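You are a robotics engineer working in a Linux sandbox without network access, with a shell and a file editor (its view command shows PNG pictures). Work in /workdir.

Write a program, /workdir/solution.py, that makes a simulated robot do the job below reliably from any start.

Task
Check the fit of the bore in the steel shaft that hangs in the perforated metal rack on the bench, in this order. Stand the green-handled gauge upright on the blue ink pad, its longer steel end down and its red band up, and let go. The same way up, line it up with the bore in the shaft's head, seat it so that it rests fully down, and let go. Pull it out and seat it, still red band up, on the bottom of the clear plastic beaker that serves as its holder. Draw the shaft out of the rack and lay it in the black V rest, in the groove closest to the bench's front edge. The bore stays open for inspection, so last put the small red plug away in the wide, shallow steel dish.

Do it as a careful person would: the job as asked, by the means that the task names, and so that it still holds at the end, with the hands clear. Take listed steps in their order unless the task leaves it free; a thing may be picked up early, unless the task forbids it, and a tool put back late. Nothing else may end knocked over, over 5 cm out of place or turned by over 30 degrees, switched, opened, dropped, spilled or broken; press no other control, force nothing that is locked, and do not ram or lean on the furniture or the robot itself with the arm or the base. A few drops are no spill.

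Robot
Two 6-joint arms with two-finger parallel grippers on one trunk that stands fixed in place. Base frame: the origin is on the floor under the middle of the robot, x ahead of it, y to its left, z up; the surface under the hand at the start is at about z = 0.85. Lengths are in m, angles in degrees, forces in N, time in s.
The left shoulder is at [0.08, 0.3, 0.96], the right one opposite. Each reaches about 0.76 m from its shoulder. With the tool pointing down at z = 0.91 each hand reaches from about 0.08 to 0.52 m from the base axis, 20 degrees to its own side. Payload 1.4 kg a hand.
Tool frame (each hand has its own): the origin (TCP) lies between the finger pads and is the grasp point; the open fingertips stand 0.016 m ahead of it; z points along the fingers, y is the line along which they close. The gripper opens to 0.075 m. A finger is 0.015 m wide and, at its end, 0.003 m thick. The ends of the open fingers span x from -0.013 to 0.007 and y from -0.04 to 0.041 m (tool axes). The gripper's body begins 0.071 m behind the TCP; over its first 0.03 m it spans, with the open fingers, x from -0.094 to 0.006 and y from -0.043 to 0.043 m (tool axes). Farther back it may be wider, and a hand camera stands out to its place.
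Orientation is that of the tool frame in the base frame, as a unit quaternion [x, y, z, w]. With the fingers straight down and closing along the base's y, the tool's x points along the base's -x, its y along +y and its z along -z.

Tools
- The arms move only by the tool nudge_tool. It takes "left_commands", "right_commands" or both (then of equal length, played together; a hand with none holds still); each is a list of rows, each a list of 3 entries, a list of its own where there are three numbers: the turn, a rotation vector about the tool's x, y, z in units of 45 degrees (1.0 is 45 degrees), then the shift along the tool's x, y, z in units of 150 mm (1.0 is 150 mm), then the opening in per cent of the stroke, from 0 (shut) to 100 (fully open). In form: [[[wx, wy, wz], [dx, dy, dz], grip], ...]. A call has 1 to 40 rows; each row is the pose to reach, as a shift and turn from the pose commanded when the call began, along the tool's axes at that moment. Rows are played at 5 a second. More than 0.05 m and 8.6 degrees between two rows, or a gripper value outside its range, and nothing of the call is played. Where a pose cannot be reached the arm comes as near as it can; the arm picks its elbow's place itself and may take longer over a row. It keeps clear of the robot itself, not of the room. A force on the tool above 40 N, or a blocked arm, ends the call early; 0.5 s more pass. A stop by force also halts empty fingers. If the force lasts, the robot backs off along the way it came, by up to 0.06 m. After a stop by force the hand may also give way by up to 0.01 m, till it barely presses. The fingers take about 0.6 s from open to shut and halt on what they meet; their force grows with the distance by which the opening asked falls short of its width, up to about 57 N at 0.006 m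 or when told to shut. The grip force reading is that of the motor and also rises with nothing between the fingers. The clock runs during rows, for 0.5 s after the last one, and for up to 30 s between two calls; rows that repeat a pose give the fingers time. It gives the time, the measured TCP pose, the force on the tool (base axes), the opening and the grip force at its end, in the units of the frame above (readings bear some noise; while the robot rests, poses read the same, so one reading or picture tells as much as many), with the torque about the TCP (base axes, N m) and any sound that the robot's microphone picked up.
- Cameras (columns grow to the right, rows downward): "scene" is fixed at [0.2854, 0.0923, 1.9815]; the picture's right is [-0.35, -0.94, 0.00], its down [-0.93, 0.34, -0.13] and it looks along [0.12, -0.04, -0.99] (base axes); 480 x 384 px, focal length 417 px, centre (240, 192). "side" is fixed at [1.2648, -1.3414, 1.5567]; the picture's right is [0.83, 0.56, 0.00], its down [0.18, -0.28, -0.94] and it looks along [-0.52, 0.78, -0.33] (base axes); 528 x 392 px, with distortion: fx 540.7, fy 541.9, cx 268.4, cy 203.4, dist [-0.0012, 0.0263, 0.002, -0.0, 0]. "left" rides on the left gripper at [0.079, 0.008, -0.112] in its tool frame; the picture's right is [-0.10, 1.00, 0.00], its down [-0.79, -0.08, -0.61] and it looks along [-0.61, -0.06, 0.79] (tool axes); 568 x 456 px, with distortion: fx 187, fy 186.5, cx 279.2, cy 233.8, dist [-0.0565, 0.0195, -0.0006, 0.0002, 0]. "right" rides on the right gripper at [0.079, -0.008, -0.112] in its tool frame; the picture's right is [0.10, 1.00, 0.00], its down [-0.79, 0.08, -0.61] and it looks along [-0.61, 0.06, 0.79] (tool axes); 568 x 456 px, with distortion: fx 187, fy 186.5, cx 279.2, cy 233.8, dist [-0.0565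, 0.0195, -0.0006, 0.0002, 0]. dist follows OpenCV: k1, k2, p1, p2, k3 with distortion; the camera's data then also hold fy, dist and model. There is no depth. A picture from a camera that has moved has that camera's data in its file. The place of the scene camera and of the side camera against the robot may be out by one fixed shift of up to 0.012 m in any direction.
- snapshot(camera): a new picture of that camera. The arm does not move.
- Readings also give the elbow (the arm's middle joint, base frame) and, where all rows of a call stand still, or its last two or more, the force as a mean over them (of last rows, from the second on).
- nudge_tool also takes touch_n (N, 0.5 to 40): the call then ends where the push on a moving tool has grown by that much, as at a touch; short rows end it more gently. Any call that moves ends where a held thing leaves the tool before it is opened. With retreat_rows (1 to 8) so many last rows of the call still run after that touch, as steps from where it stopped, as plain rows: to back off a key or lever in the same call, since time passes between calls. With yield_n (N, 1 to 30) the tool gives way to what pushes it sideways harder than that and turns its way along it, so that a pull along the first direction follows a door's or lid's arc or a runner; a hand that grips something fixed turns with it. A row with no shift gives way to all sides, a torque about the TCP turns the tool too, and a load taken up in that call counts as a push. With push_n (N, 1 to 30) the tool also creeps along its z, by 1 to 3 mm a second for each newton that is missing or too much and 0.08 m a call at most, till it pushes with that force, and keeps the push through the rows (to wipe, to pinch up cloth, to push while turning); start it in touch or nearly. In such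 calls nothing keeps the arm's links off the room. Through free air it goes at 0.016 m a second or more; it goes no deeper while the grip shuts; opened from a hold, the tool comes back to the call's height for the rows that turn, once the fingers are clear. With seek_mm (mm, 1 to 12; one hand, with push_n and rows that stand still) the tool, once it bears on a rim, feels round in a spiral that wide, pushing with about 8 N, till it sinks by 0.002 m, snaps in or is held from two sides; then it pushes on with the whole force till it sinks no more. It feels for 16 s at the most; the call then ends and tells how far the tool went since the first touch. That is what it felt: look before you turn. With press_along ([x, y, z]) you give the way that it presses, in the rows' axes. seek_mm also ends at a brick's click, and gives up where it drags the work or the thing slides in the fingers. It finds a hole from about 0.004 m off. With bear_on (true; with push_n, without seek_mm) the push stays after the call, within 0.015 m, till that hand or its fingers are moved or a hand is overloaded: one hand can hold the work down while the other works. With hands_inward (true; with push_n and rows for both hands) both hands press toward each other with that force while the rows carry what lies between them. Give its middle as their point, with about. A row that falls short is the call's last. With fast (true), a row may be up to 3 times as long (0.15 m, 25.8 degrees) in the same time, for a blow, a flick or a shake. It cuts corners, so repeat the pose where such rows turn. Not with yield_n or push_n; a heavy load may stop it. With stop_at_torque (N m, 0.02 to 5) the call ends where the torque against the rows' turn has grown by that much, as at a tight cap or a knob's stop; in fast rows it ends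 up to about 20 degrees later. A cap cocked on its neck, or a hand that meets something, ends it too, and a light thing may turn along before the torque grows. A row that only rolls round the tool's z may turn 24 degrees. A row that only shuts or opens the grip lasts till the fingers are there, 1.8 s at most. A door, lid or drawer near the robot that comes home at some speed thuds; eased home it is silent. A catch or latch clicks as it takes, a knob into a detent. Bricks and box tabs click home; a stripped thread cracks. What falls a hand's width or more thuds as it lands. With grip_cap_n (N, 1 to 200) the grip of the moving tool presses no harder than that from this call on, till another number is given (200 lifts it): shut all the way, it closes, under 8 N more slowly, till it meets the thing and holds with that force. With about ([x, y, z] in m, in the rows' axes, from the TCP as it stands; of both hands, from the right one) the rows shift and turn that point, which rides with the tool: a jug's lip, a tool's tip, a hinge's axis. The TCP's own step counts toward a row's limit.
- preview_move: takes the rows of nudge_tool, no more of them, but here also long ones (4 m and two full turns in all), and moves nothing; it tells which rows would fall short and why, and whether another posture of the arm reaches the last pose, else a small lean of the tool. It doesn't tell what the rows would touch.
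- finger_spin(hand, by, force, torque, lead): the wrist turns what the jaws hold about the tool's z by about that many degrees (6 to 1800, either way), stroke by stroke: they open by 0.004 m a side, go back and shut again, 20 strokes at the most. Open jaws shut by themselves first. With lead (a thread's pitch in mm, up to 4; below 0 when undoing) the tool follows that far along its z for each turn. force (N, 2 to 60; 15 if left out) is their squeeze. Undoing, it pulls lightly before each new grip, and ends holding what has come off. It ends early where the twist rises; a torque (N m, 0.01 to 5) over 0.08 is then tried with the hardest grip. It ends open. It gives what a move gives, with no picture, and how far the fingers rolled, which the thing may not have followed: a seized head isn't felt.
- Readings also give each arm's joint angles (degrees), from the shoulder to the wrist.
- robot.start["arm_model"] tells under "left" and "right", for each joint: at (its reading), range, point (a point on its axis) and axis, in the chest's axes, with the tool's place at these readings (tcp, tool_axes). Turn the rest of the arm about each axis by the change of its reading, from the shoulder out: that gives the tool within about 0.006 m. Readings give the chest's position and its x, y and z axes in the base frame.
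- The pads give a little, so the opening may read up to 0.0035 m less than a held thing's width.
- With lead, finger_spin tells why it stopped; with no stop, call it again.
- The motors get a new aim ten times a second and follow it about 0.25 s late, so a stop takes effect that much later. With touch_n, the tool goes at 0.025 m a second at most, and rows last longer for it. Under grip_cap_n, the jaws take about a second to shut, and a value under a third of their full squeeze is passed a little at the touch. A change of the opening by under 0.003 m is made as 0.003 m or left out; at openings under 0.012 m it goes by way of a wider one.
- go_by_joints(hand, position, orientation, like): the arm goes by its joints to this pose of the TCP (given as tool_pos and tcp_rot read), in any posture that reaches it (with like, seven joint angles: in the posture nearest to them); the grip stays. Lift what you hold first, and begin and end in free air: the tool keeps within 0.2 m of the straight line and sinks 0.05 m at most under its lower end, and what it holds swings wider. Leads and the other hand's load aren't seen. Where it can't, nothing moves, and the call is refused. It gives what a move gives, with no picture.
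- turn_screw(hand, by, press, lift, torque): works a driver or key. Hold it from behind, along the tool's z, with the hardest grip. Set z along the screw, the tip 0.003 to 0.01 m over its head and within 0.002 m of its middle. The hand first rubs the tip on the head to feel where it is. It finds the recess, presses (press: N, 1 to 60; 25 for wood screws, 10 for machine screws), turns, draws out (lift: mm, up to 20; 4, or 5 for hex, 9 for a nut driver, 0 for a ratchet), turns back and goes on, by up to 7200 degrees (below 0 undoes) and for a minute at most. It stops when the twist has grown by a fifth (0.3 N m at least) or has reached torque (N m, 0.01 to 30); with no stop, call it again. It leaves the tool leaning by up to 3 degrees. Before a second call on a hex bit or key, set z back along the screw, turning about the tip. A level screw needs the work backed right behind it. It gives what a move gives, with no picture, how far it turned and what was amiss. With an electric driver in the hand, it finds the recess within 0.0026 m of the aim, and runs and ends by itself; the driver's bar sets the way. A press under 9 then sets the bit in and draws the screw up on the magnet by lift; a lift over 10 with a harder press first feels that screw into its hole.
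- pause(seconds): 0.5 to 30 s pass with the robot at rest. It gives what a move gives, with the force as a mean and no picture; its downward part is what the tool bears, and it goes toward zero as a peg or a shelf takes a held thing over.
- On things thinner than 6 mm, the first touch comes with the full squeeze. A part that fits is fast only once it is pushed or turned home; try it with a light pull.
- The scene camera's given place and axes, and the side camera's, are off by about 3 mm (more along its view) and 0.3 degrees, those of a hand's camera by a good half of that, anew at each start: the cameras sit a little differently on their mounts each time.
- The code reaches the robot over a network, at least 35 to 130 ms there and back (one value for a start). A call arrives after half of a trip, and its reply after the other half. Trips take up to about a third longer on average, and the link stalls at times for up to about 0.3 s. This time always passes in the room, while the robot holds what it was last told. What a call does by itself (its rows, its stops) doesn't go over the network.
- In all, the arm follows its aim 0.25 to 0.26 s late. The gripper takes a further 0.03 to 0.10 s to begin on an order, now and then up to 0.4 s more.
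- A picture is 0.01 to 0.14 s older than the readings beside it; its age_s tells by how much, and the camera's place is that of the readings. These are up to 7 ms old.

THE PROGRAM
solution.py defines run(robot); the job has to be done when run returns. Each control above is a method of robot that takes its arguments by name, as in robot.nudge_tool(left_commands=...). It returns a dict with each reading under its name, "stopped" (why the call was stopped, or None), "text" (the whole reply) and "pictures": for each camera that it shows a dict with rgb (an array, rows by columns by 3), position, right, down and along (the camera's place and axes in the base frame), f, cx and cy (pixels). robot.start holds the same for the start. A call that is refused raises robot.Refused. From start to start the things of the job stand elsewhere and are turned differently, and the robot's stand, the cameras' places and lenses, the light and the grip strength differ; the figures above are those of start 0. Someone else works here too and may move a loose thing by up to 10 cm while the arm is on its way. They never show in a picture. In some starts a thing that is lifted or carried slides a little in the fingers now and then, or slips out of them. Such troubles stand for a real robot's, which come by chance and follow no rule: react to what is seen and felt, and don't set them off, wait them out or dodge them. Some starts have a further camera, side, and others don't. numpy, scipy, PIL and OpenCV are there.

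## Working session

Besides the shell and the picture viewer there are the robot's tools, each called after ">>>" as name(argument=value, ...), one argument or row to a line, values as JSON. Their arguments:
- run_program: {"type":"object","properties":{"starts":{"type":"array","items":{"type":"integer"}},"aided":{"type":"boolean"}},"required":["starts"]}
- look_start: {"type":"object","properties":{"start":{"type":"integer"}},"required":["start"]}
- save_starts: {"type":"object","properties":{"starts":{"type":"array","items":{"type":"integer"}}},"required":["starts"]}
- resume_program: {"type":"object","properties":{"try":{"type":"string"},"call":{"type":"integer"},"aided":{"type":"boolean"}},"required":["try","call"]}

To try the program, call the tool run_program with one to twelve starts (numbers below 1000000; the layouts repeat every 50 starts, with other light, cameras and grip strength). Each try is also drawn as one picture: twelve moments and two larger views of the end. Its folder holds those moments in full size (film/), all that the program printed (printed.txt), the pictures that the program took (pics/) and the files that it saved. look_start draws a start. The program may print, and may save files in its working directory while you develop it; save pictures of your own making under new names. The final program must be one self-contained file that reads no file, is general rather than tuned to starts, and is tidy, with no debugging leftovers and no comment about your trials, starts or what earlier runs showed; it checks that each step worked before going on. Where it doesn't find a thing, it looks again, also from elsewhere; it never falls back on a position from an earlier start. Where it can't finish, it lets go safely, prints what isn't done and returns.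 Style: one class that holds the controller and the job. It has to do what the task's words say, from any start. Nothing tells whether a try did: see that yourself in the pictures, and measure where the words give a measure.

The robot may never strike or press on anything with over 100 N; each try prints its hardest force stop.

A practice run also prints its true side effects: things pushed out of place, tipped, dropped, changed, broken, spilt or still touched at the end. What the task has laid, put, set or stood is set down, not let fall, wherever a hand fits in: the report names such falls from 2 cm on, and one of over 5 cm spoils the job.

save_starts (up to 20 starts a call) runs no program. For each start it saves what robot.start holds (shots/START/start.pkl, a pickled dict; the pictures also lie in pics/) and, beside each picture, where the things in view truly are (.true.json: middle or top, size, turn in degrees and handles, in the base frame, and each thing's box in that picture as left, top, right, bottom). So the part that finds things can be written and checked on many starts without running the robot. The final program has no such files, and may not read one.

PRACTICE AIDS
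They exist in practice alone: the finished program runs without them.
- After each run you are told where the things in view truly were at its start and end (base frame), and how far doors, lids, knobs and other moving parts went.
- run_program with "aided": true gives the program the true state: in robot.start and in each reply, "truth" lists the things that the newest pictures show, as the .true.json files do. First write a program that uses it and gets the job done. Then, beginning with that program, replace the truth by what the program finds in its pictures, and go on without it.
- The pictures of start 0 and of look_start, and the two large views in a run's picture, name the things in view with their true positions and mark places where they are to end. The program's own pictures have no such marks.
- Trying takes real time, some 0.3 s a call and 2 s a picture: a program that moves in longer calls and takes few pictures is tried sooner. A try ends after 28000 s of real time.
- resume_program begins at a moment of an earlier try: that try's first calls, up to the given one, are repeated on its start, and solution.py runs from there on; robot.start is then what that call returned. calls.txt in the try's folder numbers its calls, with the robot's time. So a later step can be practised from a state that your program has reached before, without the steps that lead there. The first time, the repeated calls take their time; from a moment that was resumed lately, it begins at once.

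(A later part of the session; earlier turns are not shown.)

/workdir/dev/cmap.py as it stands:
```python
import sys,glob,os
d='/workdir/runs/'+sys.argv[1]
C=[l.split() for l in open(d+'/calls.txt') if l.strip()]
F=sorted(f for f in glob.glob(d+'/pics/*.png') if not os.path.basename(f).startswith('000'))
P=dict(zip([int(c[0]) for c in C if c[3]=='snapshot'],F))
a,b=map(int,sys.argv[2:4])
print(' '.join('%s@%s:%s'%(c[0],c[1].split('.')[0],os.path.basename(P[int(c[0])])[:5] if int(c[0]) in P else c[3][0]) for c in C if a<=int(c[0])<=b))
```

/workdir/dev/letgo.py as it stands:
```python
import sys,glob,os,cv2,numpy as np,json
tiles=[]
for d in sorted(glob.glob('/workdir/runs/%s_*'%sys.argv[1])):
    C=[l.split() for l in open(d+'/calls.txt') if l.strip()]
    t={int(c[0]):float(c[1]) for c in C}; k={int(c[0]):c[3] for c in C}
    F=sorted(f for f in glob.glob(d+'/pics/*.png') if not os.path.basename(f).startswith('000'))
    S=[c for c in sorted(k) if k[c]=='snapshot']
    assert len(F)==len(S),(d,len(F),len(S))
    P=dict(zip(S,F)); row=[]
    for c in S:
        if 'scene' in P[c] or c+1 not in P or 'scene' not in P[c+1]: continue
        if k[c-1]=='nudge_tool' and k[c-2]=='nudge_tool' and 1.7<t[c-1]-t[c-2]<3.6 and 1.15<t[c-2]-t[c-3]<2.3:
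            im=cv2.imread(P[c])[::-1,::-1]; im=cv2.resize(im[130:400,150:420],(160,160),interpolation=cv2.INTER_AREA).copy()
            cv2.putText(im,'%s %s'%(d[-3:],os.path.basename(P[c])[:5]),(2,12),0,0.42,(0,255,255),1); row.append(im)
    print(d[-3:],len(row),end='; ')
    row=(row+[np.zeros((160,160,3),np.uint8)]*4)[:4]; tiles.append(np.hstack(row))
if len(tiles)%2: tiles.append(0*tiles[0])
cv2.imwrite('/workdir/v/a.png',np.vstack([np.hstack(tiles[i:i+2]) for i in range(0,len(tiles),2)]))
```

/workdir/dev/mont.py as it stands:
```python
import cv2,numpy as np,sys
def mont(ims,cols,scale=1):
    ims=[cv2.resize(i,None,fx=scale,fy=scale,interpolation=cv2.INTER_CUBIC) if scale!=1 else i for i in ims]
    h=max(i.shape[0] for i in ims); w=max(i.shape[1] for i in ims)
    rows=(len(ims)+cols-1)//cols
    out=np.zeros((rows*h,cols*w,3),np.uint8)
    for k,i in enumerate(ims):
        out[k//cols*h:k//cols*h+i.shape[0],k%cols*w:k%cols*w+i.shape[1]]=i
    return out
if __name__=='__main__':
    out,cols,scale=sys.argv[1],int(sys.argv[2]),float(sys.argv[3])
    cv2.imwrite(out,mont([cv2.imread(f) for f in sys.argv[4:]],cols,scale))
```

>>> run_program(
  starts=[134,135,136,137,138,139,141,142,143,144,145,146],
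)

```text
start 134: the program ran to its end; ended at 459 s after 293 calls; force stops 0; side effects: none; picture: runs/063_start134/film.png
truly, at the start (base frame, m): green plug gauge middle [0.497, 0.03, 0.863], turned -90.0 degrees; ink pad top [0.421, -0.269, 0.864], turned -23.0 degrees; shaft bore at A4 top [0.7, 0.082, 0.999], turned -90.0 degrees; beaker top [0.596, -0.11, 0.854], turned 106.0 degrees; steel shaft middle [0.7, 0.082, 0.948], turned -16.0 degrees; black V rest front groove top [0.66, -0.25, 0.868], turned -90.0 degrees; red bore plug middle [0.451, 0.128, 0.867], turned -97.0 degrees; steel parts dish middle [0.457, 0.278, 0.871], turned -74.0 degrees; ink pad middle [0.435, -0.236, 0.858], turned -23.0 degrees; right bench drawer middle [0.533, -0.379, 0.74], slid to 0.0 (shut 0.0, open 0.34); plastic beaker middle [0.596, -0.11, 0.893], turned 106.0 degrees; left bench drawer middle [0.533, 0.52, 0.74], slid to 0.0 (shut 0.0, open 0.34); route card middle [0.71, -0.6, 0.85], turned -86.0 degrees
truly, at the end (base frame, m): green plug gauge middle [0.597, -0.111, 0.922], turned -149.0 degrees; ink pad top [0.421, -0.269, 0.864], turned -23.0 degrees; shaft bore at A4 top [0.66, -0.297, 0.888], turned 180.0 degrees; beaker top [0.596, -0.11, 0.854], turned 106.0 degrees; steel shaft middle [0.66, -0.246, 0.888], turned 180.0 degrees; black V rest front groove top [0.66, -0.25, 0.868], turned -90.0 degrees; red bore plug middle [0.457, 0.28, 0.881], turned -78.0 degrees; steel parts dish middle [0.457, 0.278, 0.871], turned -74.0 degrees
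truly, parts that move: right bench drawer slides from 0 (shut) to 340 (open) mm: 0 at the start, 0 to 0 on the way, 0 at the end; left bench drawer slides from 0 (shut) to 340 (open) mm: 0 at the start, 0 to 0 on the way, 0 at the end; leak tester start button slides from 0 (shut) to 4 (open) mm: -0 at the start, -0 to -0 on the way, -0 at the end; leak tester power switch turns from 0 (shut) to 90 (open) degrees: 0 at the start, 0 to 0 on the way, 0 at the end; clamp wedge bolt slides from 0 (shut) to 72 (open) mm: 0 at the start, 0 to 0 on the way, 0 at the end
All steps are done.

start 135: the program ran to its end; ended at 464 s after 321 calls; force stops 0; side effects: none; picture: runs/063_start135/film.png
truly, at the start (base frame, m): green plug gauge middle [0.397, -0.02, 0.863], turned -90.0 degrees; ink pad top [0.425, -0.379, 0.864], turned -5.0 degrees; shaft bore at A4 top [0.6, 0.032, 0.999], turned -90.0 degrees; beaker top [0.43, -0.159, 0.854], turned 41.0 degrees; steel shaft middle [0.6, 0.032, 0.948], turned -16.0 degrees; black V rest front groove top [0.56, -0.3, 0.868], turned -90.0 degrees; red bore plug middle [0.376, 0.035, 0.867], turned -42.0 degrees; steel parts dish middle [0.442, 0.294, 0.871], turned 64.0 degrees; ink pad middle [0.428, -0.343, 0.858], turned -5.0 degrees; plastic beaker middle [0.43, -0.159, 0.893], turned 41.0 degrees; right bench drawer middle [0.433, -0.429, 0.74], slid to 0.0 (shut 0.0, open 0.34); left bench drawer middle [0.433, 0.47, 0.74], slid to 0.0 (shut 0.0, open 0.34); leak tester start button middle [0.56, 0.528, 0.886], slid to -0.0 (shut 0.0, open 0.004); leak tester power switch middle [0.557, 0.577, 0.879], turned to 0.0 degrees (shut 0.0, open 90.0); route card middle [0.61, -0.65, 0.85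], turned -86.0 degrees
truly, at the end (base frame, m): green plug gauge middle [0.42, -0.16, 0.922], turned 150.0 degrees; ink pad top [0.425, -0.379, 0.864], turned -5.0 degrees; shaft bore at A4 top [0.56, -0.347, 0.888], turned 180.0 degrees; beaker top [0.43, -0.159, 0.854], turned 41.0 degrees; steel shaft middle [0.559, -0.296, 0.888], turned -179.0 degrees; black V rest front groove top [0.56, -0.3, 0.868], turned -90.0 degrees; red bore plug middle [0.439, 0.293, 0.881], turned 5.0 degrees; steel parts dish middle [0.442, 0.294, 0.871], turned 64.0 degrees; ink pad middle [0.428, -0.343, 0.858], turned -5.0 degrees; leak tester start button middle [0.56, 0.528, 0.886], slid to -0.0 (shut 0.0, open 0.004); leak tester power switch middle [0.557, 0.577, 0.879], turned to 0.0 degrees (shut 0.0, open 90.0); route card middle [0.61, -0.65, 0.85], turned -86.0 degrees; right bench drawer middle [0.433, -0.429, 0.74], slid to 0.0 (shut 0.0, open 0.34)
truly, parts that move: right bench drawer slides from 0 (shut) to 340 (open) mm: 0 at the start, 0 to 0 on the way, 0 at the end; left bench drawer slides from 0 (shut) to 340 (open) mm: 0 at the start, 0 to 0 on the way, 0 at the end; leak tester start button slides from 0 (shut) to 4 (open) mm: -0 at the start, -0 to -0 on the way, -0 at the end; leak tester power switch turns from 0 (shut) to 90 (open) degrees: 0 at the start, 0 to 0 on the way, 0 at the end; clamp wedge bolt slides from 0 (shut) to 72 (open) mm: 0 at the start, 0 to 0 on the way, 0 at the end; laser marker door turns from 0 (shut) to 115 (open) degrees: 0 at the start, 0 to 0 on the way, 0 at the end; red sealing clamp turns from 0 (shut) to 100 (open) degrees: 100 at the start, 100 to 100 on the way, 100 at the end
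All steps are done.

start 136: the program ran to its end; ended at 679 s after 445 calls; force stops 0; side effects: none; picture: runs/063_start136/film.png
truly, at the start (base frame, m): green plug gauge middle [0.447, -0.07, 0.863], turned -90.0 degrees; ink pad top [0.491, -0.403, 0.864], turned 26.0 degrees; shaft bore at A4 top [0.65, -0.018, 0.999], turned -90.0 degrees; beaker top [0.476, -0.188, 0.854], turned -15.0 degrees; steel shaft middle [0.65, -0.018, 0.948], turned -16.0 degrees; black V rest front groove top [0.61, -0.35, 0.868], turned -90.0 degrees; red bore plug middle [0.549, 0.006, 0.867], turned -126.0 degrees; steel parts dish middle [0.397, 0.052, 0.871], turned -89.0 degrees; ink pad middle [0.475, -0.37, 0.858], turned 26.0 degrees; plastic beaker middle [0.476, -0.188, 0.893], turned -15.0 degrees; left bench drawer middle [0.483, 0.42, 0.74], slid to 0.0 (shut 0.0, open 0.34); right bench drawer middle [0.483, -0.479, 0.74], slid to 0.0 (shut 0.0, open 0.34); leak tester start button middle [0.61, 0.478, 0.886], slid to -0.0 (shut 0.0, open 0.004); leak tester power switch middle [0.607, 0.527, 0.879], turned to 0.0 degrees (shut 0.0, open 90.0)
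truly, at the end (base frame, m): green plug gauge middle [0.473, -0.193, 0.922], turned 32.0 degrees; ink pad top [0.491, -0.403, 0.864], turned 26.0 degrees; shaft bore at A4 top [0.61, -0.398, 0.888], turned -180.0 degrees; beaker top [0.476, -0.188, 0.854], turned -15.0 degrees; steel shaft middle [0.61, -0.347, 0.888], turned -180.0 degrees; black V rest front groove top [0.61, -0.35, 0.868], turned -90.0 degrees; red bore plug middle [0.396, 0.05, 0.881], turned -140.0 degrees; steel parts dish middle [0.397, 0.052, 0.871], turned -89.0 degrees; ink pad middle [0.475, -0.37, 0.858], turned 26.0 degrees
truly, parts that move: left bench drawer slides from 0 (shut) to 340 (open) mm: 0 at the start, 0 to 0 on the way, 0 at the end; right bench drawer slides from 0 (shut) to 340 (open) mm: 0 at the start, 0 to 0 on the way, 0 at the end; leak tester start button slides from 0 (shut) to 4 (open) mm: -0 at the start, -0 to -0 on the way, -0 at the end; leak tester power switch turns from 0 (shut) to 90 (open) degrees: 0 at the start, 0 to 0 on the way, 0 at the end; laser marker door turns from 0 (shut) to 115 (open) degrees: 0 at the start, 0 to 0 on the way, 0 at the end; clamp wedge bolt slides from 0 (shut) to 72 (open) mm: 0 at the start, 0 to 0 on the way, 0 at the end; red sealing clamp turns from 0 (shut) to 100 (open) degrees: 100 at the start, 100 to 100 on the way, 100 at the end
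Setback: the gauge isn't where it was.
Setback: the gauge doesn't go down.
All steps are done.

start 137: the program ran to its end; ended at 573 s after 371 calls; force stops 0; side effects: none; picture: runs/063_start137/film.png
truly, at the start (base frame, m): green plug gauge middle [0.497, 0.03, 0.863], turned -90.0 degrees; ink pad top [0.467, -0.374, 0.864], turned 53.0 degrees; shaft bore at A4 top [0.7, 0.082, 0.999], turned -90.0 degrees; beaker top [0.444, -0.077, 0.854], turned 63.0 degrees; steel shaft middle [0.7, 0.082, 0.948], turned -16.0 degrees; black V rest front groove top [0.66, -0.25, 0.868], turned -90.0 degrees; red bore plug middle [0.555, 0.098, 0.867], turned 166.0 degrees; steel parts dish middle [0.464, 0.386, 0.871], turned 130.0 degrees; ink pad middle [0.438, -0.352, 0.858], turned 53.0 degrees; right bench drawer middle [0.533, -0.379, 0.74], slid to 0.0 (shut 0.0, open 0.34); plastic beaker middle [0.444, -0.077, 0.893], turned 63.0 degrees; left bench drawer middle [0.533, 0.52, 0.74], slid to 0.0 (shut 0.0, open 0.34); route card middle [0.71, -0.6, 0.85], turned -86.0 degrees
truly, at the end (base frame, m): green plug gauge middle [0.44, -0.07, 0.922], turned -135.0 degrees; ink pad top [0.467, -0.374, 0.864], turned 53.0 degrees; shaft bore at A4 top [0.66, -0.297, 0.888], turned 180.0 degrees; beaker top [0.444, -0.077, 0.854], turned 63.0 degrees; steel shaft middle [0.66, -0.246, 0.888], turned 180.0 degrees; black V rest front groove top [0.66, -0.25, 0.868], turned -90.0 degrees; red bore plug middle [0.462, 0.386, 0.881], turned -159.0 degrees; steel parts dish middle [0.464, 0.386, 0.871], turned 130.0 degrees; ink pad middle [0.438, -0.352, 0.858], turned 53.0 degrees
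truly, parts that move: right bench drawer slides from 0 (shut) to 340 (open) mm: 0 at the start, 0 to 0 on the way, 0 at the end; left bench drawer slides from 0 (shut) to 340 (open) mm: 0 at the start, 0 to 0 on the way, 0 at the end; clamp wedge bolt slides from 0 (shut) to 72 (open) mm: 0 at the start, 0 to 0 on the way, 0 at the end; leak tester start button slides from 0 (shut) to 4 (open) mm: -0 at the start, -0 to -0 on the way, -0 at the end; leak tester power switch turns from 0 (shut) to 90 (open) degrees: 0 at the start, 0 to 0 on the way, 0 at the end; red sealing clamp turns from 0 (shut) to 100 (open) degrees: 100 at the start, 100 to 100 on the way, 100 at the end
Setback: the plug isn't where it was.
All steps are done.

start 138: the program ran to its end; ended at 526 s after 348 calls; force stops 0; side effects: none; picture: runs/063_start138/film.png
truly, at the start (base frame, m): green plug gauge middle [0.547, -0.02, 0.863], turned -90.0 degrees; ink pad top [0.466, -0.321, 0.864], turned 179.0 degrees; shaft bore at A4 top [0.75, 0.032, 0.999], turned -90.0 degrees; beaker top [0.488, -0.155, 0.854], turned -130.0 degrees; steel shaft middle [0.75, 0.032, 0.948], turned -16.0 degrees; black V rest front groove top [0.71, -0.3, 0.868], turned -90.0 degrees; red bore plug middle [0.649, -0.036, 0.867], turned 178.0 degrees; steel parts dish middle [0.553, 0.253, 0.871], turned 157.0 degrees; ink pad middle [0.466, -0.357, 0.858], turned 179.0 degrees; plastic beaker middle [0.488, -0.155, 0.893], turned -130.0 degrees; right bench drawer middle [0.583, -0.429, 0.74], slid to 0.0 (shut 0.0, open 0.34); left bench drawer middle [0.583, 0.47, 0.74], slid to 0.0 (shut 0.0, open 0.34); leak tester start button middle [0.71, 0.528, 0.886], slid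 to -0.0 (shut 0.0, open 0.004); leak tester power switch middle [0.707, 0.577, 0.879], turned to 0.0 degrees (shut 0.0, open 90.0)
truly, at the end (base frame, m): green plug gauge middle [0.491, -0.152, 0.922], turned -177.0 degrees; ink pad top [0.466, -0.321, 0.864], turned 179.0 degrees; shaft bore at A4 top [0.71, -0.344, 0.888], turned 180.0 degrees; beaker top [0.488, -0.155, 0.854], turned -130.0 degrees; steel shaft middle [0.71, -0.293, 0.888], turned 180.0 degrees; black V rest front groove top [0.71, -0.3, 0.868], turned -90.0 degrees; red bore plug middle [0.553, 0.252, 0.881], turned -150.0 degrees; steel parts dish middle [0.553, 0.253, 0.871], turned 157.0 degrees; ink pad middle [0.466, -0.357, 0.858], turned 179.0 degrees
truly, parts that move: right bench drawer slides from 0 (shut) to 340 (open) mm: 0 at the start, 0 to 0 on the way, 0 at the end; left bench drawer slides from 0 (shut) to 340 (open) mm: 0 at the start, 0 to 0 on the way, 0 at the end; leak tester start button slides from 0 (shut) to 4 (open) mm: -0 at the start, -0 to -0 on the way, -0 at the end; leak tester power switch turns from 0 (shut) to 90 (open) degrees: 0 at the start, 0 to 0 on the way, 0 at the end; clamp wedge bolt slides from 0 (shut) to 72 (open) mm: 0 at the start, 0 to 0 on the way, 0 at the end
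All steps are done.

start 139: the program ran to its end; ended at 703 s after 395 calls; force stops 0; side effects: none; picture: runs/063_start139/film.png
truly, at the start (base frame, m): green plug gauge middle [0.447, 0.08, 0.863], turned -90.0 degrees; ink pad top [0.448, -0.309, 0.864], turned 4.0 degrees; shaft bore at A4 top [0.65, 0.132, 0.999], turned -90.0 degrees; beaker top [0.429, -0.113, 0.854], turned -77.0 degrees; steel shaft middle [0.65, 0.132, 0.948], turned -16.0 degrees; black V rest front groove top [0.61, -0.2, 0.868], turned -90.0 degrees; red bore plug middle [0.559, 0.137, 0.867], turned -117.0 degrees; steel parts dish middle [0.438, 0.344, 0.871], turned 139.0 degrees; ink pad middle [0.446, -0.273, 0.858], turned 4.0 degrees; right bench drawer middle [0.483, -0.329, 0.74], slid to 0.0 (shut 0.0, open 0.34); plastic beaker middle [0.429, -0.113, 0.893], turned -77.0 degrees; left bench drawer middle [0.483, 0.57, 0.74], slid to 0.0 (shut 0.0, open 0.34); route card middle [0.66, -0.55, 0.85], turned -86.0 degrees; leak tester start button middle [0.61, 0.628, 0.886], slid to -0.0 (shut 0.0, open 0.004); leak tester power switch middle [0.607, 0.677, 0.879], turned to 0.0 degrees (shut 0.0, open 90.0)
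truly, at the end (base frame, m): green plug gauge middle [0.429, -0.113, 0.922], turned -16.0 degrees; ink pad top [0.448, -0.309, 0.864], turned 4.0 degrees; shaft bore at A4 top [0.61, -0.246, 0.888], turned 20.0 degrees; beaker top [0.429, -0.113, 0.854], turned -77.0 degrees; steel shaft middle [0.611, -0.195, 0.888], turned 179.0 degrees; black V rest front groove top [0.61, -0.2, 0.868], turned -90.0 degrees; red bore plug middle [0.442, 0.289, 0.881], turned -104.0 degrees; steel parts dish middle [0.448, 0.289, 0.871], turned 137.0 degrees; leak tester start button middle [0.61, 0.628, 0.886], slid to -0.0 (shut 0.0, open 0.004); ink pad middle [0.446, -0.273, 0.858], turned 4.0 degrees; leak tester power switch middle [0.607, 0.677, 0.879], turned to 0.0 degrees (shut 0.0, open 90.0)
truly, parts that move: right bench drawer slides from 0 (shut) to 340 (open) mm: 0 at the start, 0 to 0 on the way, 0 at the end; left bench drawer slides from 0 (shut) to 340 (open) mm: 0 at the start, 0 to 0 on the way, 0 at the end; leak tester start button slides from 0 (shut) to 4 (open) mm: -0 at the start, -0 to -0 on the way, -0 at the end; leak tester power switch turns from 0 (shut) to 90 (open) degrees: 0 at the start, 0 to 0 on the way, 0 at the end; clamp wedge bolt slides from 0 (shut) to 72 (open) mm: 0 at the start, 0 to 0 on the way, 0 at the end; laser marker door turns from 0 (shut) to 115 (open) degrees: 0 at the start, 0 to 0 on the way, 0 at the end; red sealing clamp turns from 0 (shut) to 100 (open) degrees: 100 at the start, 100 to 100 on the way, 100 at the end; laser marker start button slides from 0 (shut) to 4 (open) mm: -0 at the start, -0 to -0 on the way, -0 at the end
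Setback: the gauge isn't where it was.
Setback: the gauge isn't seen in the left hand.
Setback: the dish isn't where it should be.
All steps are done.

start 141: the program ran to its end; ended at 560 s after 340 calls; force stops 0; side effects: none; picture: runs/063_start141/film.png
truly, at the start (base frame, m): green plug gauge middle [0.447, -0.07, 0.863], turned -90.0 degrees; ink pad top [0.494, -0.383, 0.864], turned 87.0 degrees; shaft bore at A4 top [0.65, -0.018, 0.999], turned -90.0 degrees; beaker top [0.433, -0.219, 0.854], turned 8.0 degrees; steel shaft middle [0.65, -0.018, 0.948], turned -16.0 degrees; black V rest front groove top [0.61, -0.35, 0.868], turned -90.0 degrees; red bore plug middle [0.493, 0.155, 0.867], turned -150.0 degrees; steel parts dish middle [0.46, 0.271, 0.871], turned 89.0 degrees; plastic beaker middle [0.433, -0.219, 0.893], turned 8.0 degrees; ink pad middle [0.458, -0.381, 0.858], turned 87.0 degrees; left bench drawer middle [0.483, 0.42, 0.74], slid to 0.0 (shut 0.0, open 0.34); right bench drawer middle [0.483, -0.479, 0.74], slid to 0.0 (shut 0.0, open 0.34); leak tester start button middle [0.61, 0.478, 0.886], slid to -0.0 (shut 0.0, open 0.004); leak tester power switch middle [0.607, 0.527, 0.879], turned to 0.0 degrees (shut 0.0, open 90.0)
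truly, at the end (base frame, m): green plug gauge middle [0.424, -0.221, 0.922], turned 75.0 degrees; ink pad top [0.494, -0.383, 0.864], turned 87.0 degrees; shaft bore at A4 top [0.61, -0.395, 0.888], turned 180.0 degrees; beaker top [0.433, -0.219, 0.854], turned 8.0 degrees; steel shaft middle [0.609, -0.344, 0.888], turned -179.0 degrees; black V rest front groove top [0.61, -0.35, 0.868], turned -90.0 degrees; red bore plug middle [0.487, 0.331, 0.881], turned -114.0 degrees; steel parts dish middle [0.512, 0.354, 0.871], turned 84.0 degrees; ink pad middle [0.458, -0.381, 0.858], turned 87.0 degrees; laser marker door middle [0.69, 0.709, 1.061], turned to 0.0 degrees (shut 0.0, open 115.0)
truly, parts that move: left bench drawer slides from 0 (shut) to 340 (open) mm: 0 at the start, 0 to 0 on the way, 0 at the end; right bench drawer slides from 0 (shut) to 340 (open) mm: 0 at the start, 0 to 0 on the way, 0 at the end; leak tester start button slides from 0 (shut) to 4 (open) mm: -0 at the start, -0 to -0 on the way, -0 at the end; leak tester power switch turns from 0 (shut) to 90 (open) degrees: 0 at the start, 0 to 0 on the way, 0 at the end; laser marker door turns from 0 (shut) to 115 (open) degrees: 0 at the start, 0 to 0 on the way, 0 at the end; clamp wedge bolt slides from 0 (shut) to 72 (open) mm: 0 at the start, 0 to 0 on the way, 0 at the end; red sealing clamp turns from 0 (shut) to 100 (open) degrees: 100 at the start, 100 to 100 on the way, 100 at the end
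Setback: the dish isn't where it should be.
All steps are done.

start 142: the program ran to its end; ended at 682 s after 412 calls; force stops 0; side effects: none; picture: runs/063_start142/film.png
truly, at the start (base frame, m): green plug gauge middle [0.447, -0.07, 0.863], turned -90.0 degrees; ink pad top [0.498, -0.396, 0.864], turned 122.0 degrees; shaft bore at A4 top [0.65, -0.018, 0.999], turned -90.0 degrees; beaker top [0.402, -0.162, 0.854], turned 109.0 degrees; steel shaft middle [0.65, -0.018, 0.948], turned -16.0 degrees; black V rest front groove top [0.61, -0.35, 0.868], turned -90.0 degrees; red bore plug middle [0.555, -0.035, 0.867], turned 110.0 degrees; steel parts dish middle [0.391, 0.229, 0.871], turned -110.0 degrees; ink pad middle [0.467, -0.415, 0.858], turned 122.0 degrees; plastic beaker middle [0.402, -0.162, 0.893], turned 109.0 degrees; left bench drawer middle [0.483, 0.42, 0.74], slid to 0.0 (shut 0.0, open 0.34); right bench drawer middle [0.483, -0.479, 0.74], slid to 0.0 (shut 0.0, open 0.34); leak tester start button middle [0.61, 0.478, 0.886], slid to -0.0 (shut 0.0, open 0.004); leak tester power switch middle [0.607, 0.527, 0.879], turned to 0.0 degrees (shut 0.0, open 90.0)
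truly, at the end (base frame, m): green plug gauge middle [0.4, -0.164, 0.922], turned 40.0 degrees; ink pad top [0.498, -0.396, 0.864], turned 122.0 degrees; shaft bore at A4 top [0.61, -0.397, 0.888], turned -180.0 degrees; beaker top [0.402, -0.162, 0.854], turned 109.0 degrees; steel shaft middle [0.609, -0.346, 0.888], turned -179.0 degrees; black V rest front groove top [0.61, -0.35, 0.868], turned -90.0 degrees; red bore plug middle [0.39, 0.228, 0.881], turned 135.0 degrees; steel parts dish middle [0.391, 0.229, 0.871], turned -110.0 degrees; ink pad middle [0.467, -0.415, 0.858], turned 122.0 degrees; leak tester power switch middle [0.607, 0.527, 0.879], turned to 0.0 degrees (shut 0.0, open 90.0); leak tester start button middle [0.61, 0.478, 0.886], slid to -0.0 (shut 0.0, open 0.004); laser marker door middle [0.69, 0.709, 1.061], turned to 0.0 degrees (shut 0.0, open 115.0)
truly, parts that move: left bench drawer slides from 0 (shut) to 340 (open) mm: 0 at the start, 0 to 0 on the way, 0 at the end; right bench drawer slides from 0 (shut) to 340 (open) mm: 0 at the start, 0 to 0 on the way, 0 at the end; leak tester start button slides from 0 (shut) to 4 (open) mm: -0 at the start, -0 to -0 on the way, -0 at the end; leak tester power switch turns from 0 (shut) to 90 (open) degrees: 0 at the start, 0 to 0 on the way, 0 at the end; laser marker door turns from 0 (shut) to 115 (open) degrees: 0 at the start, 0 to 0 on the way, 0 at the end; clamp wedge bolt slides from 0 (shut) to 72 (open) mm: 0 at the start, 0 to 0 on the way, 0 at the end; red sealing clamp turns from 0 (shut) to 100 (open) degrees: 100 at the start, 100 to 100 on the way, 100 at the end
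Setback: a move ended early: stopped (right hand): the held thing left the tool; the commanded pose is now the measured one.
Setback: a move ended early: stopped (left hand): the held thing left the tool; the commanded pose is now the measured one.
All steps are done.

start 143: the program ran to its end; ended at 550 s after 345 calls; force stops 0; side effects: none; picture: runs/063_start143/film.png
truly, at the start (base frame, m): green plug gauge middle [0.497, 0.03, 0.863], turned -90.0 degrees; ink pad top [0.511, -0.343, 0.864], turned 56.0 degrees; shaft bore at A4 top [0.7, 0.082, 0.999], turned -90.0 degrees; beaker top [0.59, -0.177, 0.854], turned 135.0 degrees; steel shaft middle [0.7, 0.082, 0.948], turned -16.0 degrees; black V rest front groove top [0.66, -0.25, 0.868], turned -90.0 degrees; red bore plug middle [0.452, 0.093, 0.867], turned 133.0 degrees; steel parts dish middle [0.525, 0.341, 0.871], turned 145.0 degrees; ink pad middle [0.481, -0.323, 0.858], turned 56.0 degrees; right bench drawer middle [0.533, -0.379, 0.74], slid to 0.0 (shut 0.0, open 0.34); plastic beaker middle [0.59, -0.177, 0.893], turned 135.0 degrees; left bench drawer middle [0.533, 0.52, 0.74], slid to 0.0 (shut 0.0, open 0.34); leak tester start button middle [0.66, 0.578, 0.886], slid to -0.0 (shut 0.0, open 0.004); leak tester power switch middle [0.657, 0.627, 0.879], turned to 0.0 degrees (shut 0.0, open 90.0); route card middle [0.71, -0.6, 0.85], turned -86.0 degrees
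truly, at the end (base frame, m): green plug gauge middle [0.596, -0.18, 0.922], turned -173.0 degrees; ink pad top [0.511, -0.343, 0.864], turned 56.0 degrees; shaft bore at A4 top [0.66, -0.293, 0.888], turned 0.0 degrees; beaker top [0.59, -0.177, 0.854], turned 134.0 degrees; steel shaft middle [0.66, -0.242, 0.888], turned 180.0 degrees; black V rest front groove top [0.66, -0.25, 0.868], turned -90.0 degrees; red bore plug middle [0.524, 0.341, 0.881], turned 165.0 degrees; steel parts dish middle [0.525, 0.341, 0.871], turned 145.0 degrees; ink pad middle [0.481, -0.323, 0.858], turned 56.0 degrees
truly, parts that move: right bench drawer slides from 0 (shut) to 340 (open) mm: 0 at the start, 0 to 0 on the way, 0 at the end; left bench drawer slides from 0 (shut) to 340 (open) mm: 0 at the start, 0 to 0 on the way, 0 at the end; leak tester start button slides from 0 (shut) to 4 (open) mm: -0 at the start, -0 to -0 on the way, -0 at the end; leak tester power switch turns from 0 (shut) to 90 (open) degrees: 0 at the start, 0 to 0 on the way, 0 at the end; clamp wedge bolt slides from 0 (shut) to 72 (open) mm: 0 at the start, 0 to 0 on the way, 0 at the end; red sealing clamp turns from 0 (shut) to 100 (open) degrees: 100 at the start, 100 to 100 on the way, 100 at the end
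All steps are done.

start 144: the program ran to its end; ended at 569 s after 360 calls; force stops 0; side effects: none; picture: runs/063_start144/film.png
truly, at the start (base frame, m): green plug gauge middle [0.397, -0.07, 0.863], turned -90.0 degrees; ink pad top [0.418, -0.4, 0.864], turned 85.0 degrees; shaft bore at A4 top [0.6, -0.018, 0.999], turned -90.0 degrees; beaker top [0.407, -0.179, 0.854], turned 18.0 degrees; steel shaft middle [0.6, -0.018, 0.948], turned -16.0 degrees; black V rest front groove top [0.56, -0.35, 0.868], turned -90.0 degrees; red bore plug middle [0.511, -0.088, 0.867], turned -53.0 degrees; steel parts dish middle [0.368, 0.127, 0.871], turned -58.0 degrees; ink pad middle [0.382, -0.397, 0.858], turned 85.0 degrees; plastic beaker middle [0.407, -0.179, 0.893], turned 18.0 degrees; left bench drawer middle [0.433, 0.42, 0.74], slid to 0.0 (shut 0.0, open 0.34); right bench drawer middle [0.433, -0.479, 0.74], slid to 0.0 (shut 0.0, open 0.34); leak tester start button middle [0.56, 0.478, 0.886], slid to -0.0 (shut 0.0, open 0.004); leak tester power switch middle [0.557, 0.527, 0.879], turned to 0.0 degrees (shut 0.0, open 90.0)
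truly, at the end (base frame, m): green plug gauge middle [0.404, -0.179, 0.922], turned -174.0 degrees; ink pad top [0.418, -0.4, 0.864], turned 85.0 degrees; shaft bore at A4 top [0.56, -0.395, 0.888], turned 177.0 degrees; beaker top [0.407, -0.179, 0.854], turned 18.0 degrees; steel shaft middle [0.56, -0.344, 0.888], turned 180.0 degrees; black V rest front groove top [0.56, -0.35, 0.868], turned -90.0 degrees; red bore plug middle [0.37, 0.128, 0.881], turned 49.0 degrees; steel parts dish middle [0.368, 0.127, 0.871], turned -58.0 degrees; ink pad middle [0.382, -0.397, 0.858], turned 85.0 degrees; leak tester power switch middle [0.557, 0.527, 0.879], turned to 0.0 degrees (shut 0.0, open 90.0); leak tester start button middle [0.56, 0.478, 0.886], slid to -0.0 (shut 0.0, open 0.004); right bench drawer middle [0.433, -0.479, 0.74], slid to 0.0 (shut 0.0, open 0.34)
truly, parts that move: left bench drawer slides from 0 (shut) to 340 (open) mm: 0 at the start, 0 to 0 on the way, 0 at the end; right bench drawer slides from 0 (shut) to 340 (open) mm: 0 at the start, 0 to 0 on the way, 0 at the end; leak tester start button slides from 0 (shut) to 4 (open) mm: -0 at the start, -0 to -0 on the way, -0 at the end; leak tester power switch turns from 0 (shut) to 90 (open) degrees: 0 at the start, 0 to 0 on the way, 0 at the end; laser marker door turns from 0 (shut) to 115 (open) degrees: 0 at the start, 0 to 0 on the way, 0 at the end; clamp wedge bolt slides from 0 (shut) to 72 (open) mm: 0 at the start, 0 to 0 on the way, 0 at the end; red sealing clamp turns from 0 (shut) to 100 (open) degrees: 100 at the start, 100 to 100 on the way, 100 at the end
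Setback: the gauge isn't where it was.
All steps are done.

start 145: the program ran to its end; ended at 651 s after 364 calls; force stops 0; side effects: none; picture: runs/063_start145/film.png
truly, at the start (base frame, m): green plug gauge middle [0.447, -0.02, 0.863], turned -90.0 degrees; ink pad top [0.467, -0.38, 0.864], turned -3.0 degrees; shaft bore at A4 top [0.65, 0.032, 0.999], turned -90.0 degrees; beaker top [0.528, -0.135, 0.854], turned 38.0 degrees; steel shaft middle [0.65, 0.032, 0.948], turned -16.0 degrees; black V rest front groove top [0.61, -0.3, 0.868], turned -90.0 degrees; red bore plug middle [0.554, 0.032, 0.867], turned 1.0 degrees; steel parts dish middle [0.392, 0.22, 0.871], turned -157.0 degrees; ink pad middle [0.469, -0.344, 0.858], turned -3.0 degrees; right bench drawer middle [0.483, -0.429, 0.74], slid to 0.0 (shut 0.0, open 0.34); plastic beaker middle [0.528, -0.135, 0.893], turned 38.0 degrees; left bench drawer middle [0.483, 0.47, 0.74], slid to 0.0 (shut 0.0, open 0.34); leak tester start button middle [0.61, 0.528, 0.886], slid to -0.0 (shut 0.0, open 0.004); leak tester power switch middle [0.607, 0.577, 0.879], turned to 0.0 degrees (shut 0.0, open 90.0); route card middle [0.66, -0.65, 0.85], turned -86.0 degrees
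truly, at the end (base frame, m): green plug gauge middle [0.528, -0.139, 0.922], turned -176.0 degrees; ink pad top [0.467, -0.38, 0.864], turned -3.0 degrees; shaft bore at A4 top [0.61, -0.346, 0.888], turned 180.0 degrees; beaker top [0.528, -0.135, 0.854], turned 38.0 degrees; steel shaft middle [0.609, -0.295, 0.888], turned -179.0 degrees; black V rest front groove top [0.61, -0.3, 0.868], turned -90.0 degrees; red bore plug middle [0.393, 0.222, 0.881], turned 15.0 degrees; steel parts dish middle [0.392, 0.22, 0.871], turned -157.0 degrees; ink pad middle [0.469, -0.344, 0.858], turned -3.0 degrees; leak tester power switch middle [0.607, 0.577, 0.879], turned to 0.0 degrees (shut 0.0, open 90.0)
truly, parts that move: right bench drawer slides from 0 (shut) to 340 (open) mm: 0 at the start, 0 to 0 on the way, 0 at the end; left bench drawer slides from 0 (shut) to 340 (open) mm: 0 at the start, 0 to 0 on the way, 0 at the end; leak tester start button slides from 0 (shut) to 4 (open) mm: -0 at the start, -0 to -0 on the way, -0 at the end; leak tester power switch turns from 0 (shut) to 90 (open) degrees: 0 at the start, 0 to 0 on the way, 0 at the end; clamp wedge bolt slides from 0 (shut) to 72 (open) mm: 0 at the start, 0 to 0 on the way, 0 at the end; red sealing clamp turns from 0 (shut) to 100 (open) degrees: 100 at the start, 100 to 100 on the way, 100 at the end
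Setback: the gauge isn't where it was.
Setback: a move ended early: stopped (left hand): the held thing left the tool; the commanded pose is now the measured one.
All steps are done.

start 146: the program ran to its end; ended at 471 s after 292 calls; force stops 0; side effects: none; picture: runs/063_start146/film.png
truly, at the start (base frame, m): green plug gauge middle [0.447, 0.03, 0.863], turned -90.0 degrees; ink pad top [0.484, -0.293, 0.864], turned 171.0 degrees; shaft bore at A4 top [0.65, 0.082, 0.999], turned -90.0 degrees; beaker top [0.549, -0.179, 0.854], turned 18.0 degrees; steel shaft middle [0.65, 0.082, 0.948], turned -16.0 degrees; black V rest front groove top [0.61, -0.25, 0.868], turned -90.0 degrees; red bore plug middle [0.474, 0.102, 0.867], turned 154.0 degrees; steel parts dish middle [0.45, 0.356, 0.871], turned -47.0 degrees; ink pad middle [0.478, -0.329, 0.858], turned 171.0 degrees; right bench drawer middle [0.483, -0.379, 0.74], slid to 0.0 (shut 0.0, open 0.34); plastic beaker middle [0.549, -0.179, 0.893], turned 18.0 degrees; left bench drawer middle [0.483, 0.52, 0.74], slid to 0.0 (shut 0.0, open 0.34); route card middle [0.66, -0.6, 0.85], turned -86.0 degrees; leak tester start button middle [0.61, 0.578, 0.886], slid to -0.0 (shut 0.0, open 0.004); leak tester power switch middle [0.607, 0.627, 0.879], turned to 0.0 degrees (shut 0.0, open 90.0)
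truly, at the end (base frame, m): green plug gauge middle [0.552, -0.18, 0.922], turned -108.0 degrees; ink pad top [0.484, -0.293, 0.864], turned 171.0 degrees; shaft bore at A4 top [0.61, -0.286, 0.888], turned 1.0 degrees; beaker top [0.549, -0.179, 0.854], turned 18.0 degrees; steel shaft middle [0.609, -0.235, 0.888], turned -180.0 degrees; black V rest front groove top [0.61, -0.25, 0.868], turned -90.0 degrees; red bore plug middle [0.448, 0.357, 0.881], turned -174.0 degrees; steel parts dish middle [0.45, 0.356, 0.871], turned -47.0 degrees; ink pad middle [0.478, -0.329, 0.858], turned 171.0 degrees
truly, parts that move: right bench drawer slides from 0 (shut) to 340 (open) mm: 0 at the start, 0 to 0 on the way, 0 at the end; left bench drawer slides from 0 (shut) to 340 (open) mm: 0 at the start, 0 to 0 on the way, 0 at the end; leak tester start button slides from 0 (shut) to 4 (open) mm: -0 at the start, -0 to -0 on the way, -0 at the end; leak tester power switch turns from 0 (shut) to 90 (open) degrees: 0 at the start, 0 to 0 on the way, 0 at the end; clamp wedge bolt slides from 0 (shut) to 72 (open) mm: 0 at the start, 0 to 0 on the way, 0 at the end; red sealing clamp turns from 0 (shut) to 100 (open) degrees: 100 at the start, 100 to 100 on the way, 100 at the end
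All steps are done.
```

```bash
cd /workdir/dev; cp ../solution.py final_063.py; rm -rf ../src_063; cp -r ../src ../src_063; sed -i 's/1.7<t\[c-1\]-t\[c-2\]<3.6 and 1.15<t\[c-2\]-t\[c-3\]<2.3/1.5<t[c-1]-t[c-2]<3.8 and 1.05<t[c-2]-t[c-3]<2.6/' letgo.py; python letgo.py 063
```

```text
134 5; 135 5; 136 5; 137 5; 138 5; 139 5; 141 5; 142 5; 143 5; 144 5; 145 5; 146 5; 
```

View /workdir/v/a.png

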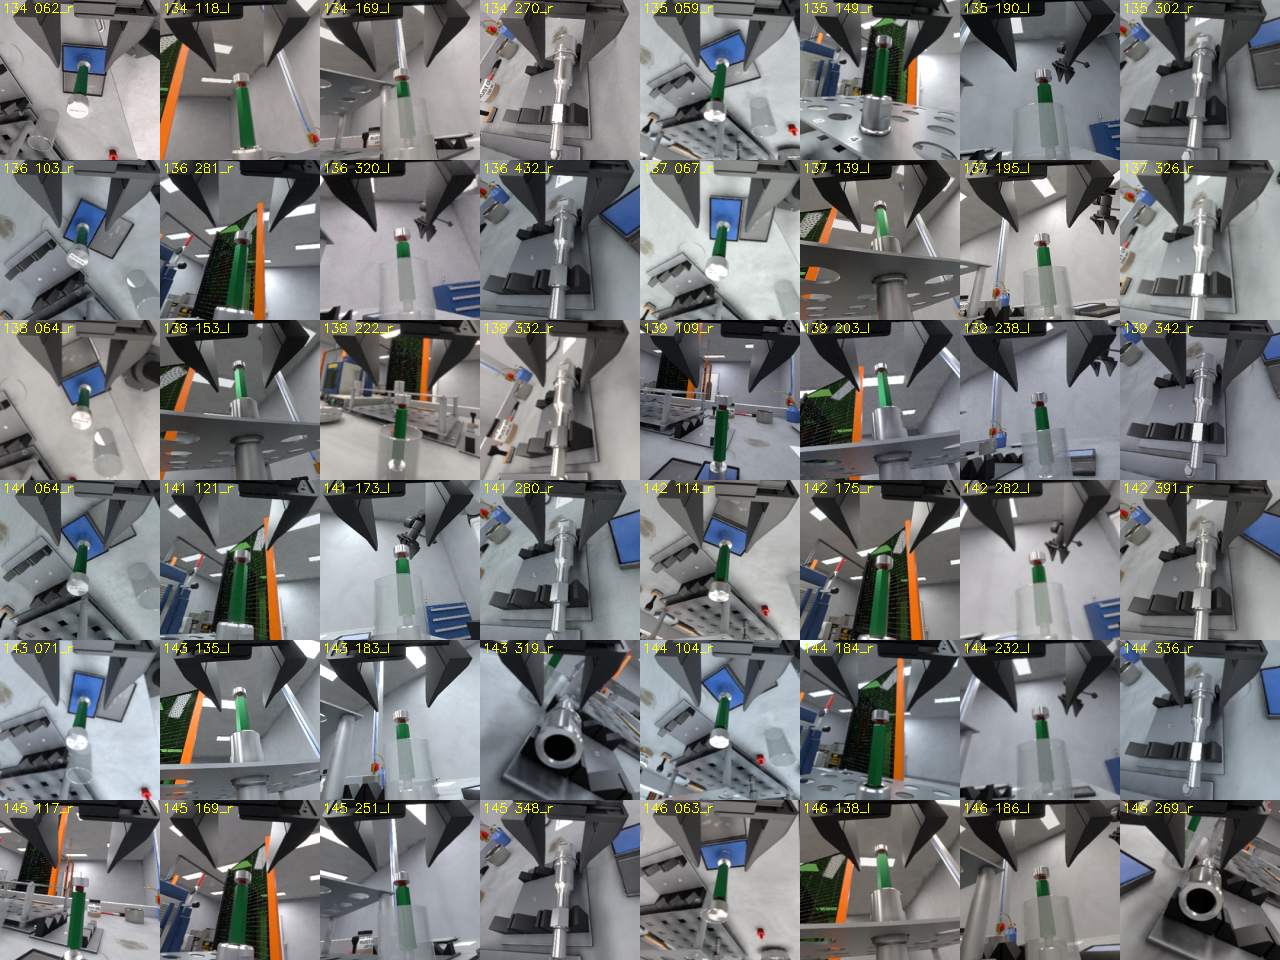

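```bash
cd /workdir/dev; python cmap.py 063_start141 255 340; cd ../runs/063_start141/pics; ls *scene.png | tail -6
```

```text
255@389:n 256@390:n 257@391:n 258@393:n 259@394:g 260@395:g 261@395:g 262@396:n 263@401:n 264@401:296_l 265@401:297_s 266@407:n 267@408:n 268@408:300_r 269@413:n 270@414:g 271@415:g 272@416:n 273@416:305_s 274@420:n 275@421:n 276@421:308_r 277@425:n 278@426:n 279@426:311_r 280@430:n 281@431:n 282@431:314_r 283@437:n 284@445:n 285@445:n 286@445:319_r 287@450:n 288@456:n 289@457:n 290@457:323_r 291@463:n 292@463:325_l 293@470:n 294@470:n 295@470:329_r 296@477:n 297@480:n 298@481:332_l 299@481:333_s 300@489:n 301@490:n 302@490:336_r 303@498:n 304@500:n 305@500:339_l 306@500:340_s 307@501:n 308@502:g 309@503:g 310@504:g 311@505:n 312@507:n 313@508:n 314@510:n 315@511:349_l 316@511:350_s 317@512:g 318@512:g 319@516:n 320@516:354_s 321@520:n 322@521:n 323@521:357_l 324@525:n 325@526:n 326@526:360_l 327@531:n 328@531:n 329@531:363_l 330@538:n 331@542:n 332@543:n 333@543:367_r 334@547:n 335@548:n 336@548:371_r 337@552:n 338@553:n 339@553:374_r 340@559:n
297_scene.png
305_scene.png
333_scene.png
340_scene.png
350_scene.png
354_scene.png
```

```bash
cd /workdir/runs/063_start141/pics; python ../../../dev/mont.py /workdir/v/a.png 4 0.56 325_left.png 332_left.png 339_left.png 349_left.png 305_scene.png 333_scene.png 340_scene.png 350_scene.png
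```

```text
(no output)
```

View /workdir/v/a.png

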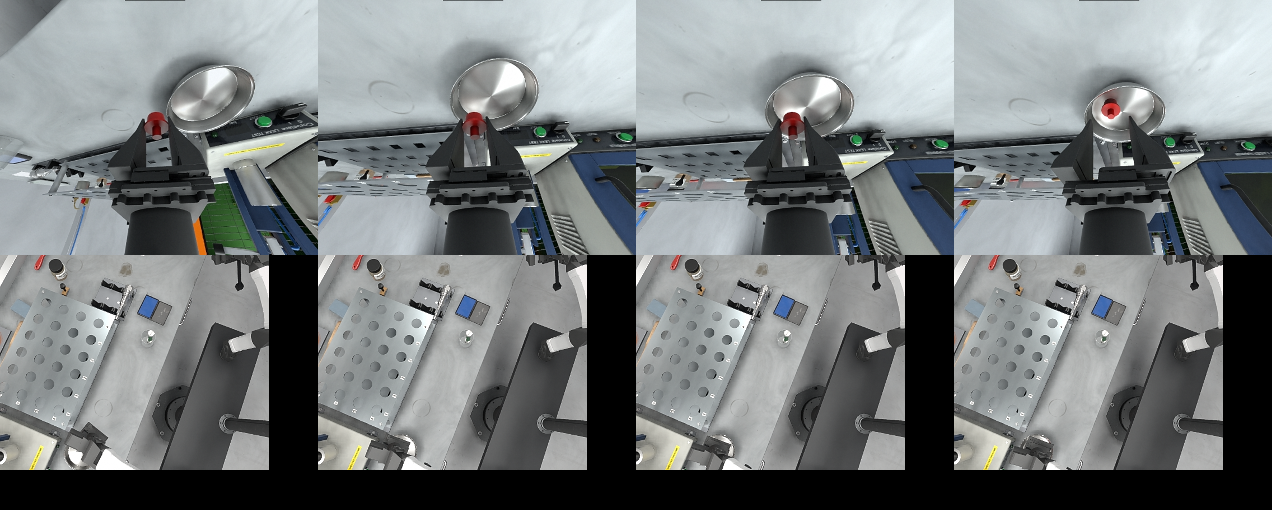

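```bash
cd /workdir/dev; python cmap.py 063_start139 95 150; echo; python cmap.py 061_start128 55 100; echo;  python cmap.py 063_start136 85 235 | tr ' ' '\n' | grep -v ":[gn]$" | tr '\n' ' '
```

```text
95@203:g 96@203:g 97@204:n 98@211:n 99@216:n 100@216:123_l 101@219:n 102@219:125_l 103@220:n 104@222:n 105@223:n 106@225:n 107@227:n 108@232:n 109@233:n 110@237:n 111@238:n 112@238:136_l 113@246:n 114@247:n 115@247:140_r 116@255:n 117@256:n 118@256:143_r 119@262:n 120@264:g 121@265:g 122@266:n 123@272:n 124@272:150_s 125@277:n 126@278:n 127@278:153_r 128@282:n 129@282:n 130@282:156_r 131@287:n 132@288:n 133@288:160_r 134@294:n 135@295:162_l 136@303:n 137@303:165_l 138@312:n 139@313:n 140@313:168_r 141@321:n 142@322:n 143@322:172_r 144@328:n 145@330:n 146@332:n 147@334:n 148@336:n 149@338:n 150@340:n

55@123:n 56@125:n 57@126:g 58@126:g 59@127:g 60@128:g 61@129:g 62@130:g 63@131:g 64@131:g 65@132:g 66@138:n 67@144:n 68@144:086_l 69@147:n 70@147:088_l 71@148:n 72@149:n 73@151:n 74@152:n 75@154:n 76@159:n 77@160:n 78@160:097_l 79@165:n 80@165:100_l 81@173:n 82@174:n 83@174:104_r 84@183:n 85@183:n 86@183:108_r 87@189:n 88@191:g 89@192:g 90@193:n 91@200:n 92@200:115_s 93@206:n 94@207:n 95@207:118_r 96@211:n 97@212:n 98@212:122_r 99@218:n 100@220:124_l

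85@202:106_r 96@221:119_r 99@229:122_l 102@239:126_l 175@313:204_s 178@318:207_l 181@323:210_l 184@328:213_l 187@333:217_l 189@339:219_r 191@349:221_r 194@358:225_l 198@369:229_l 
```

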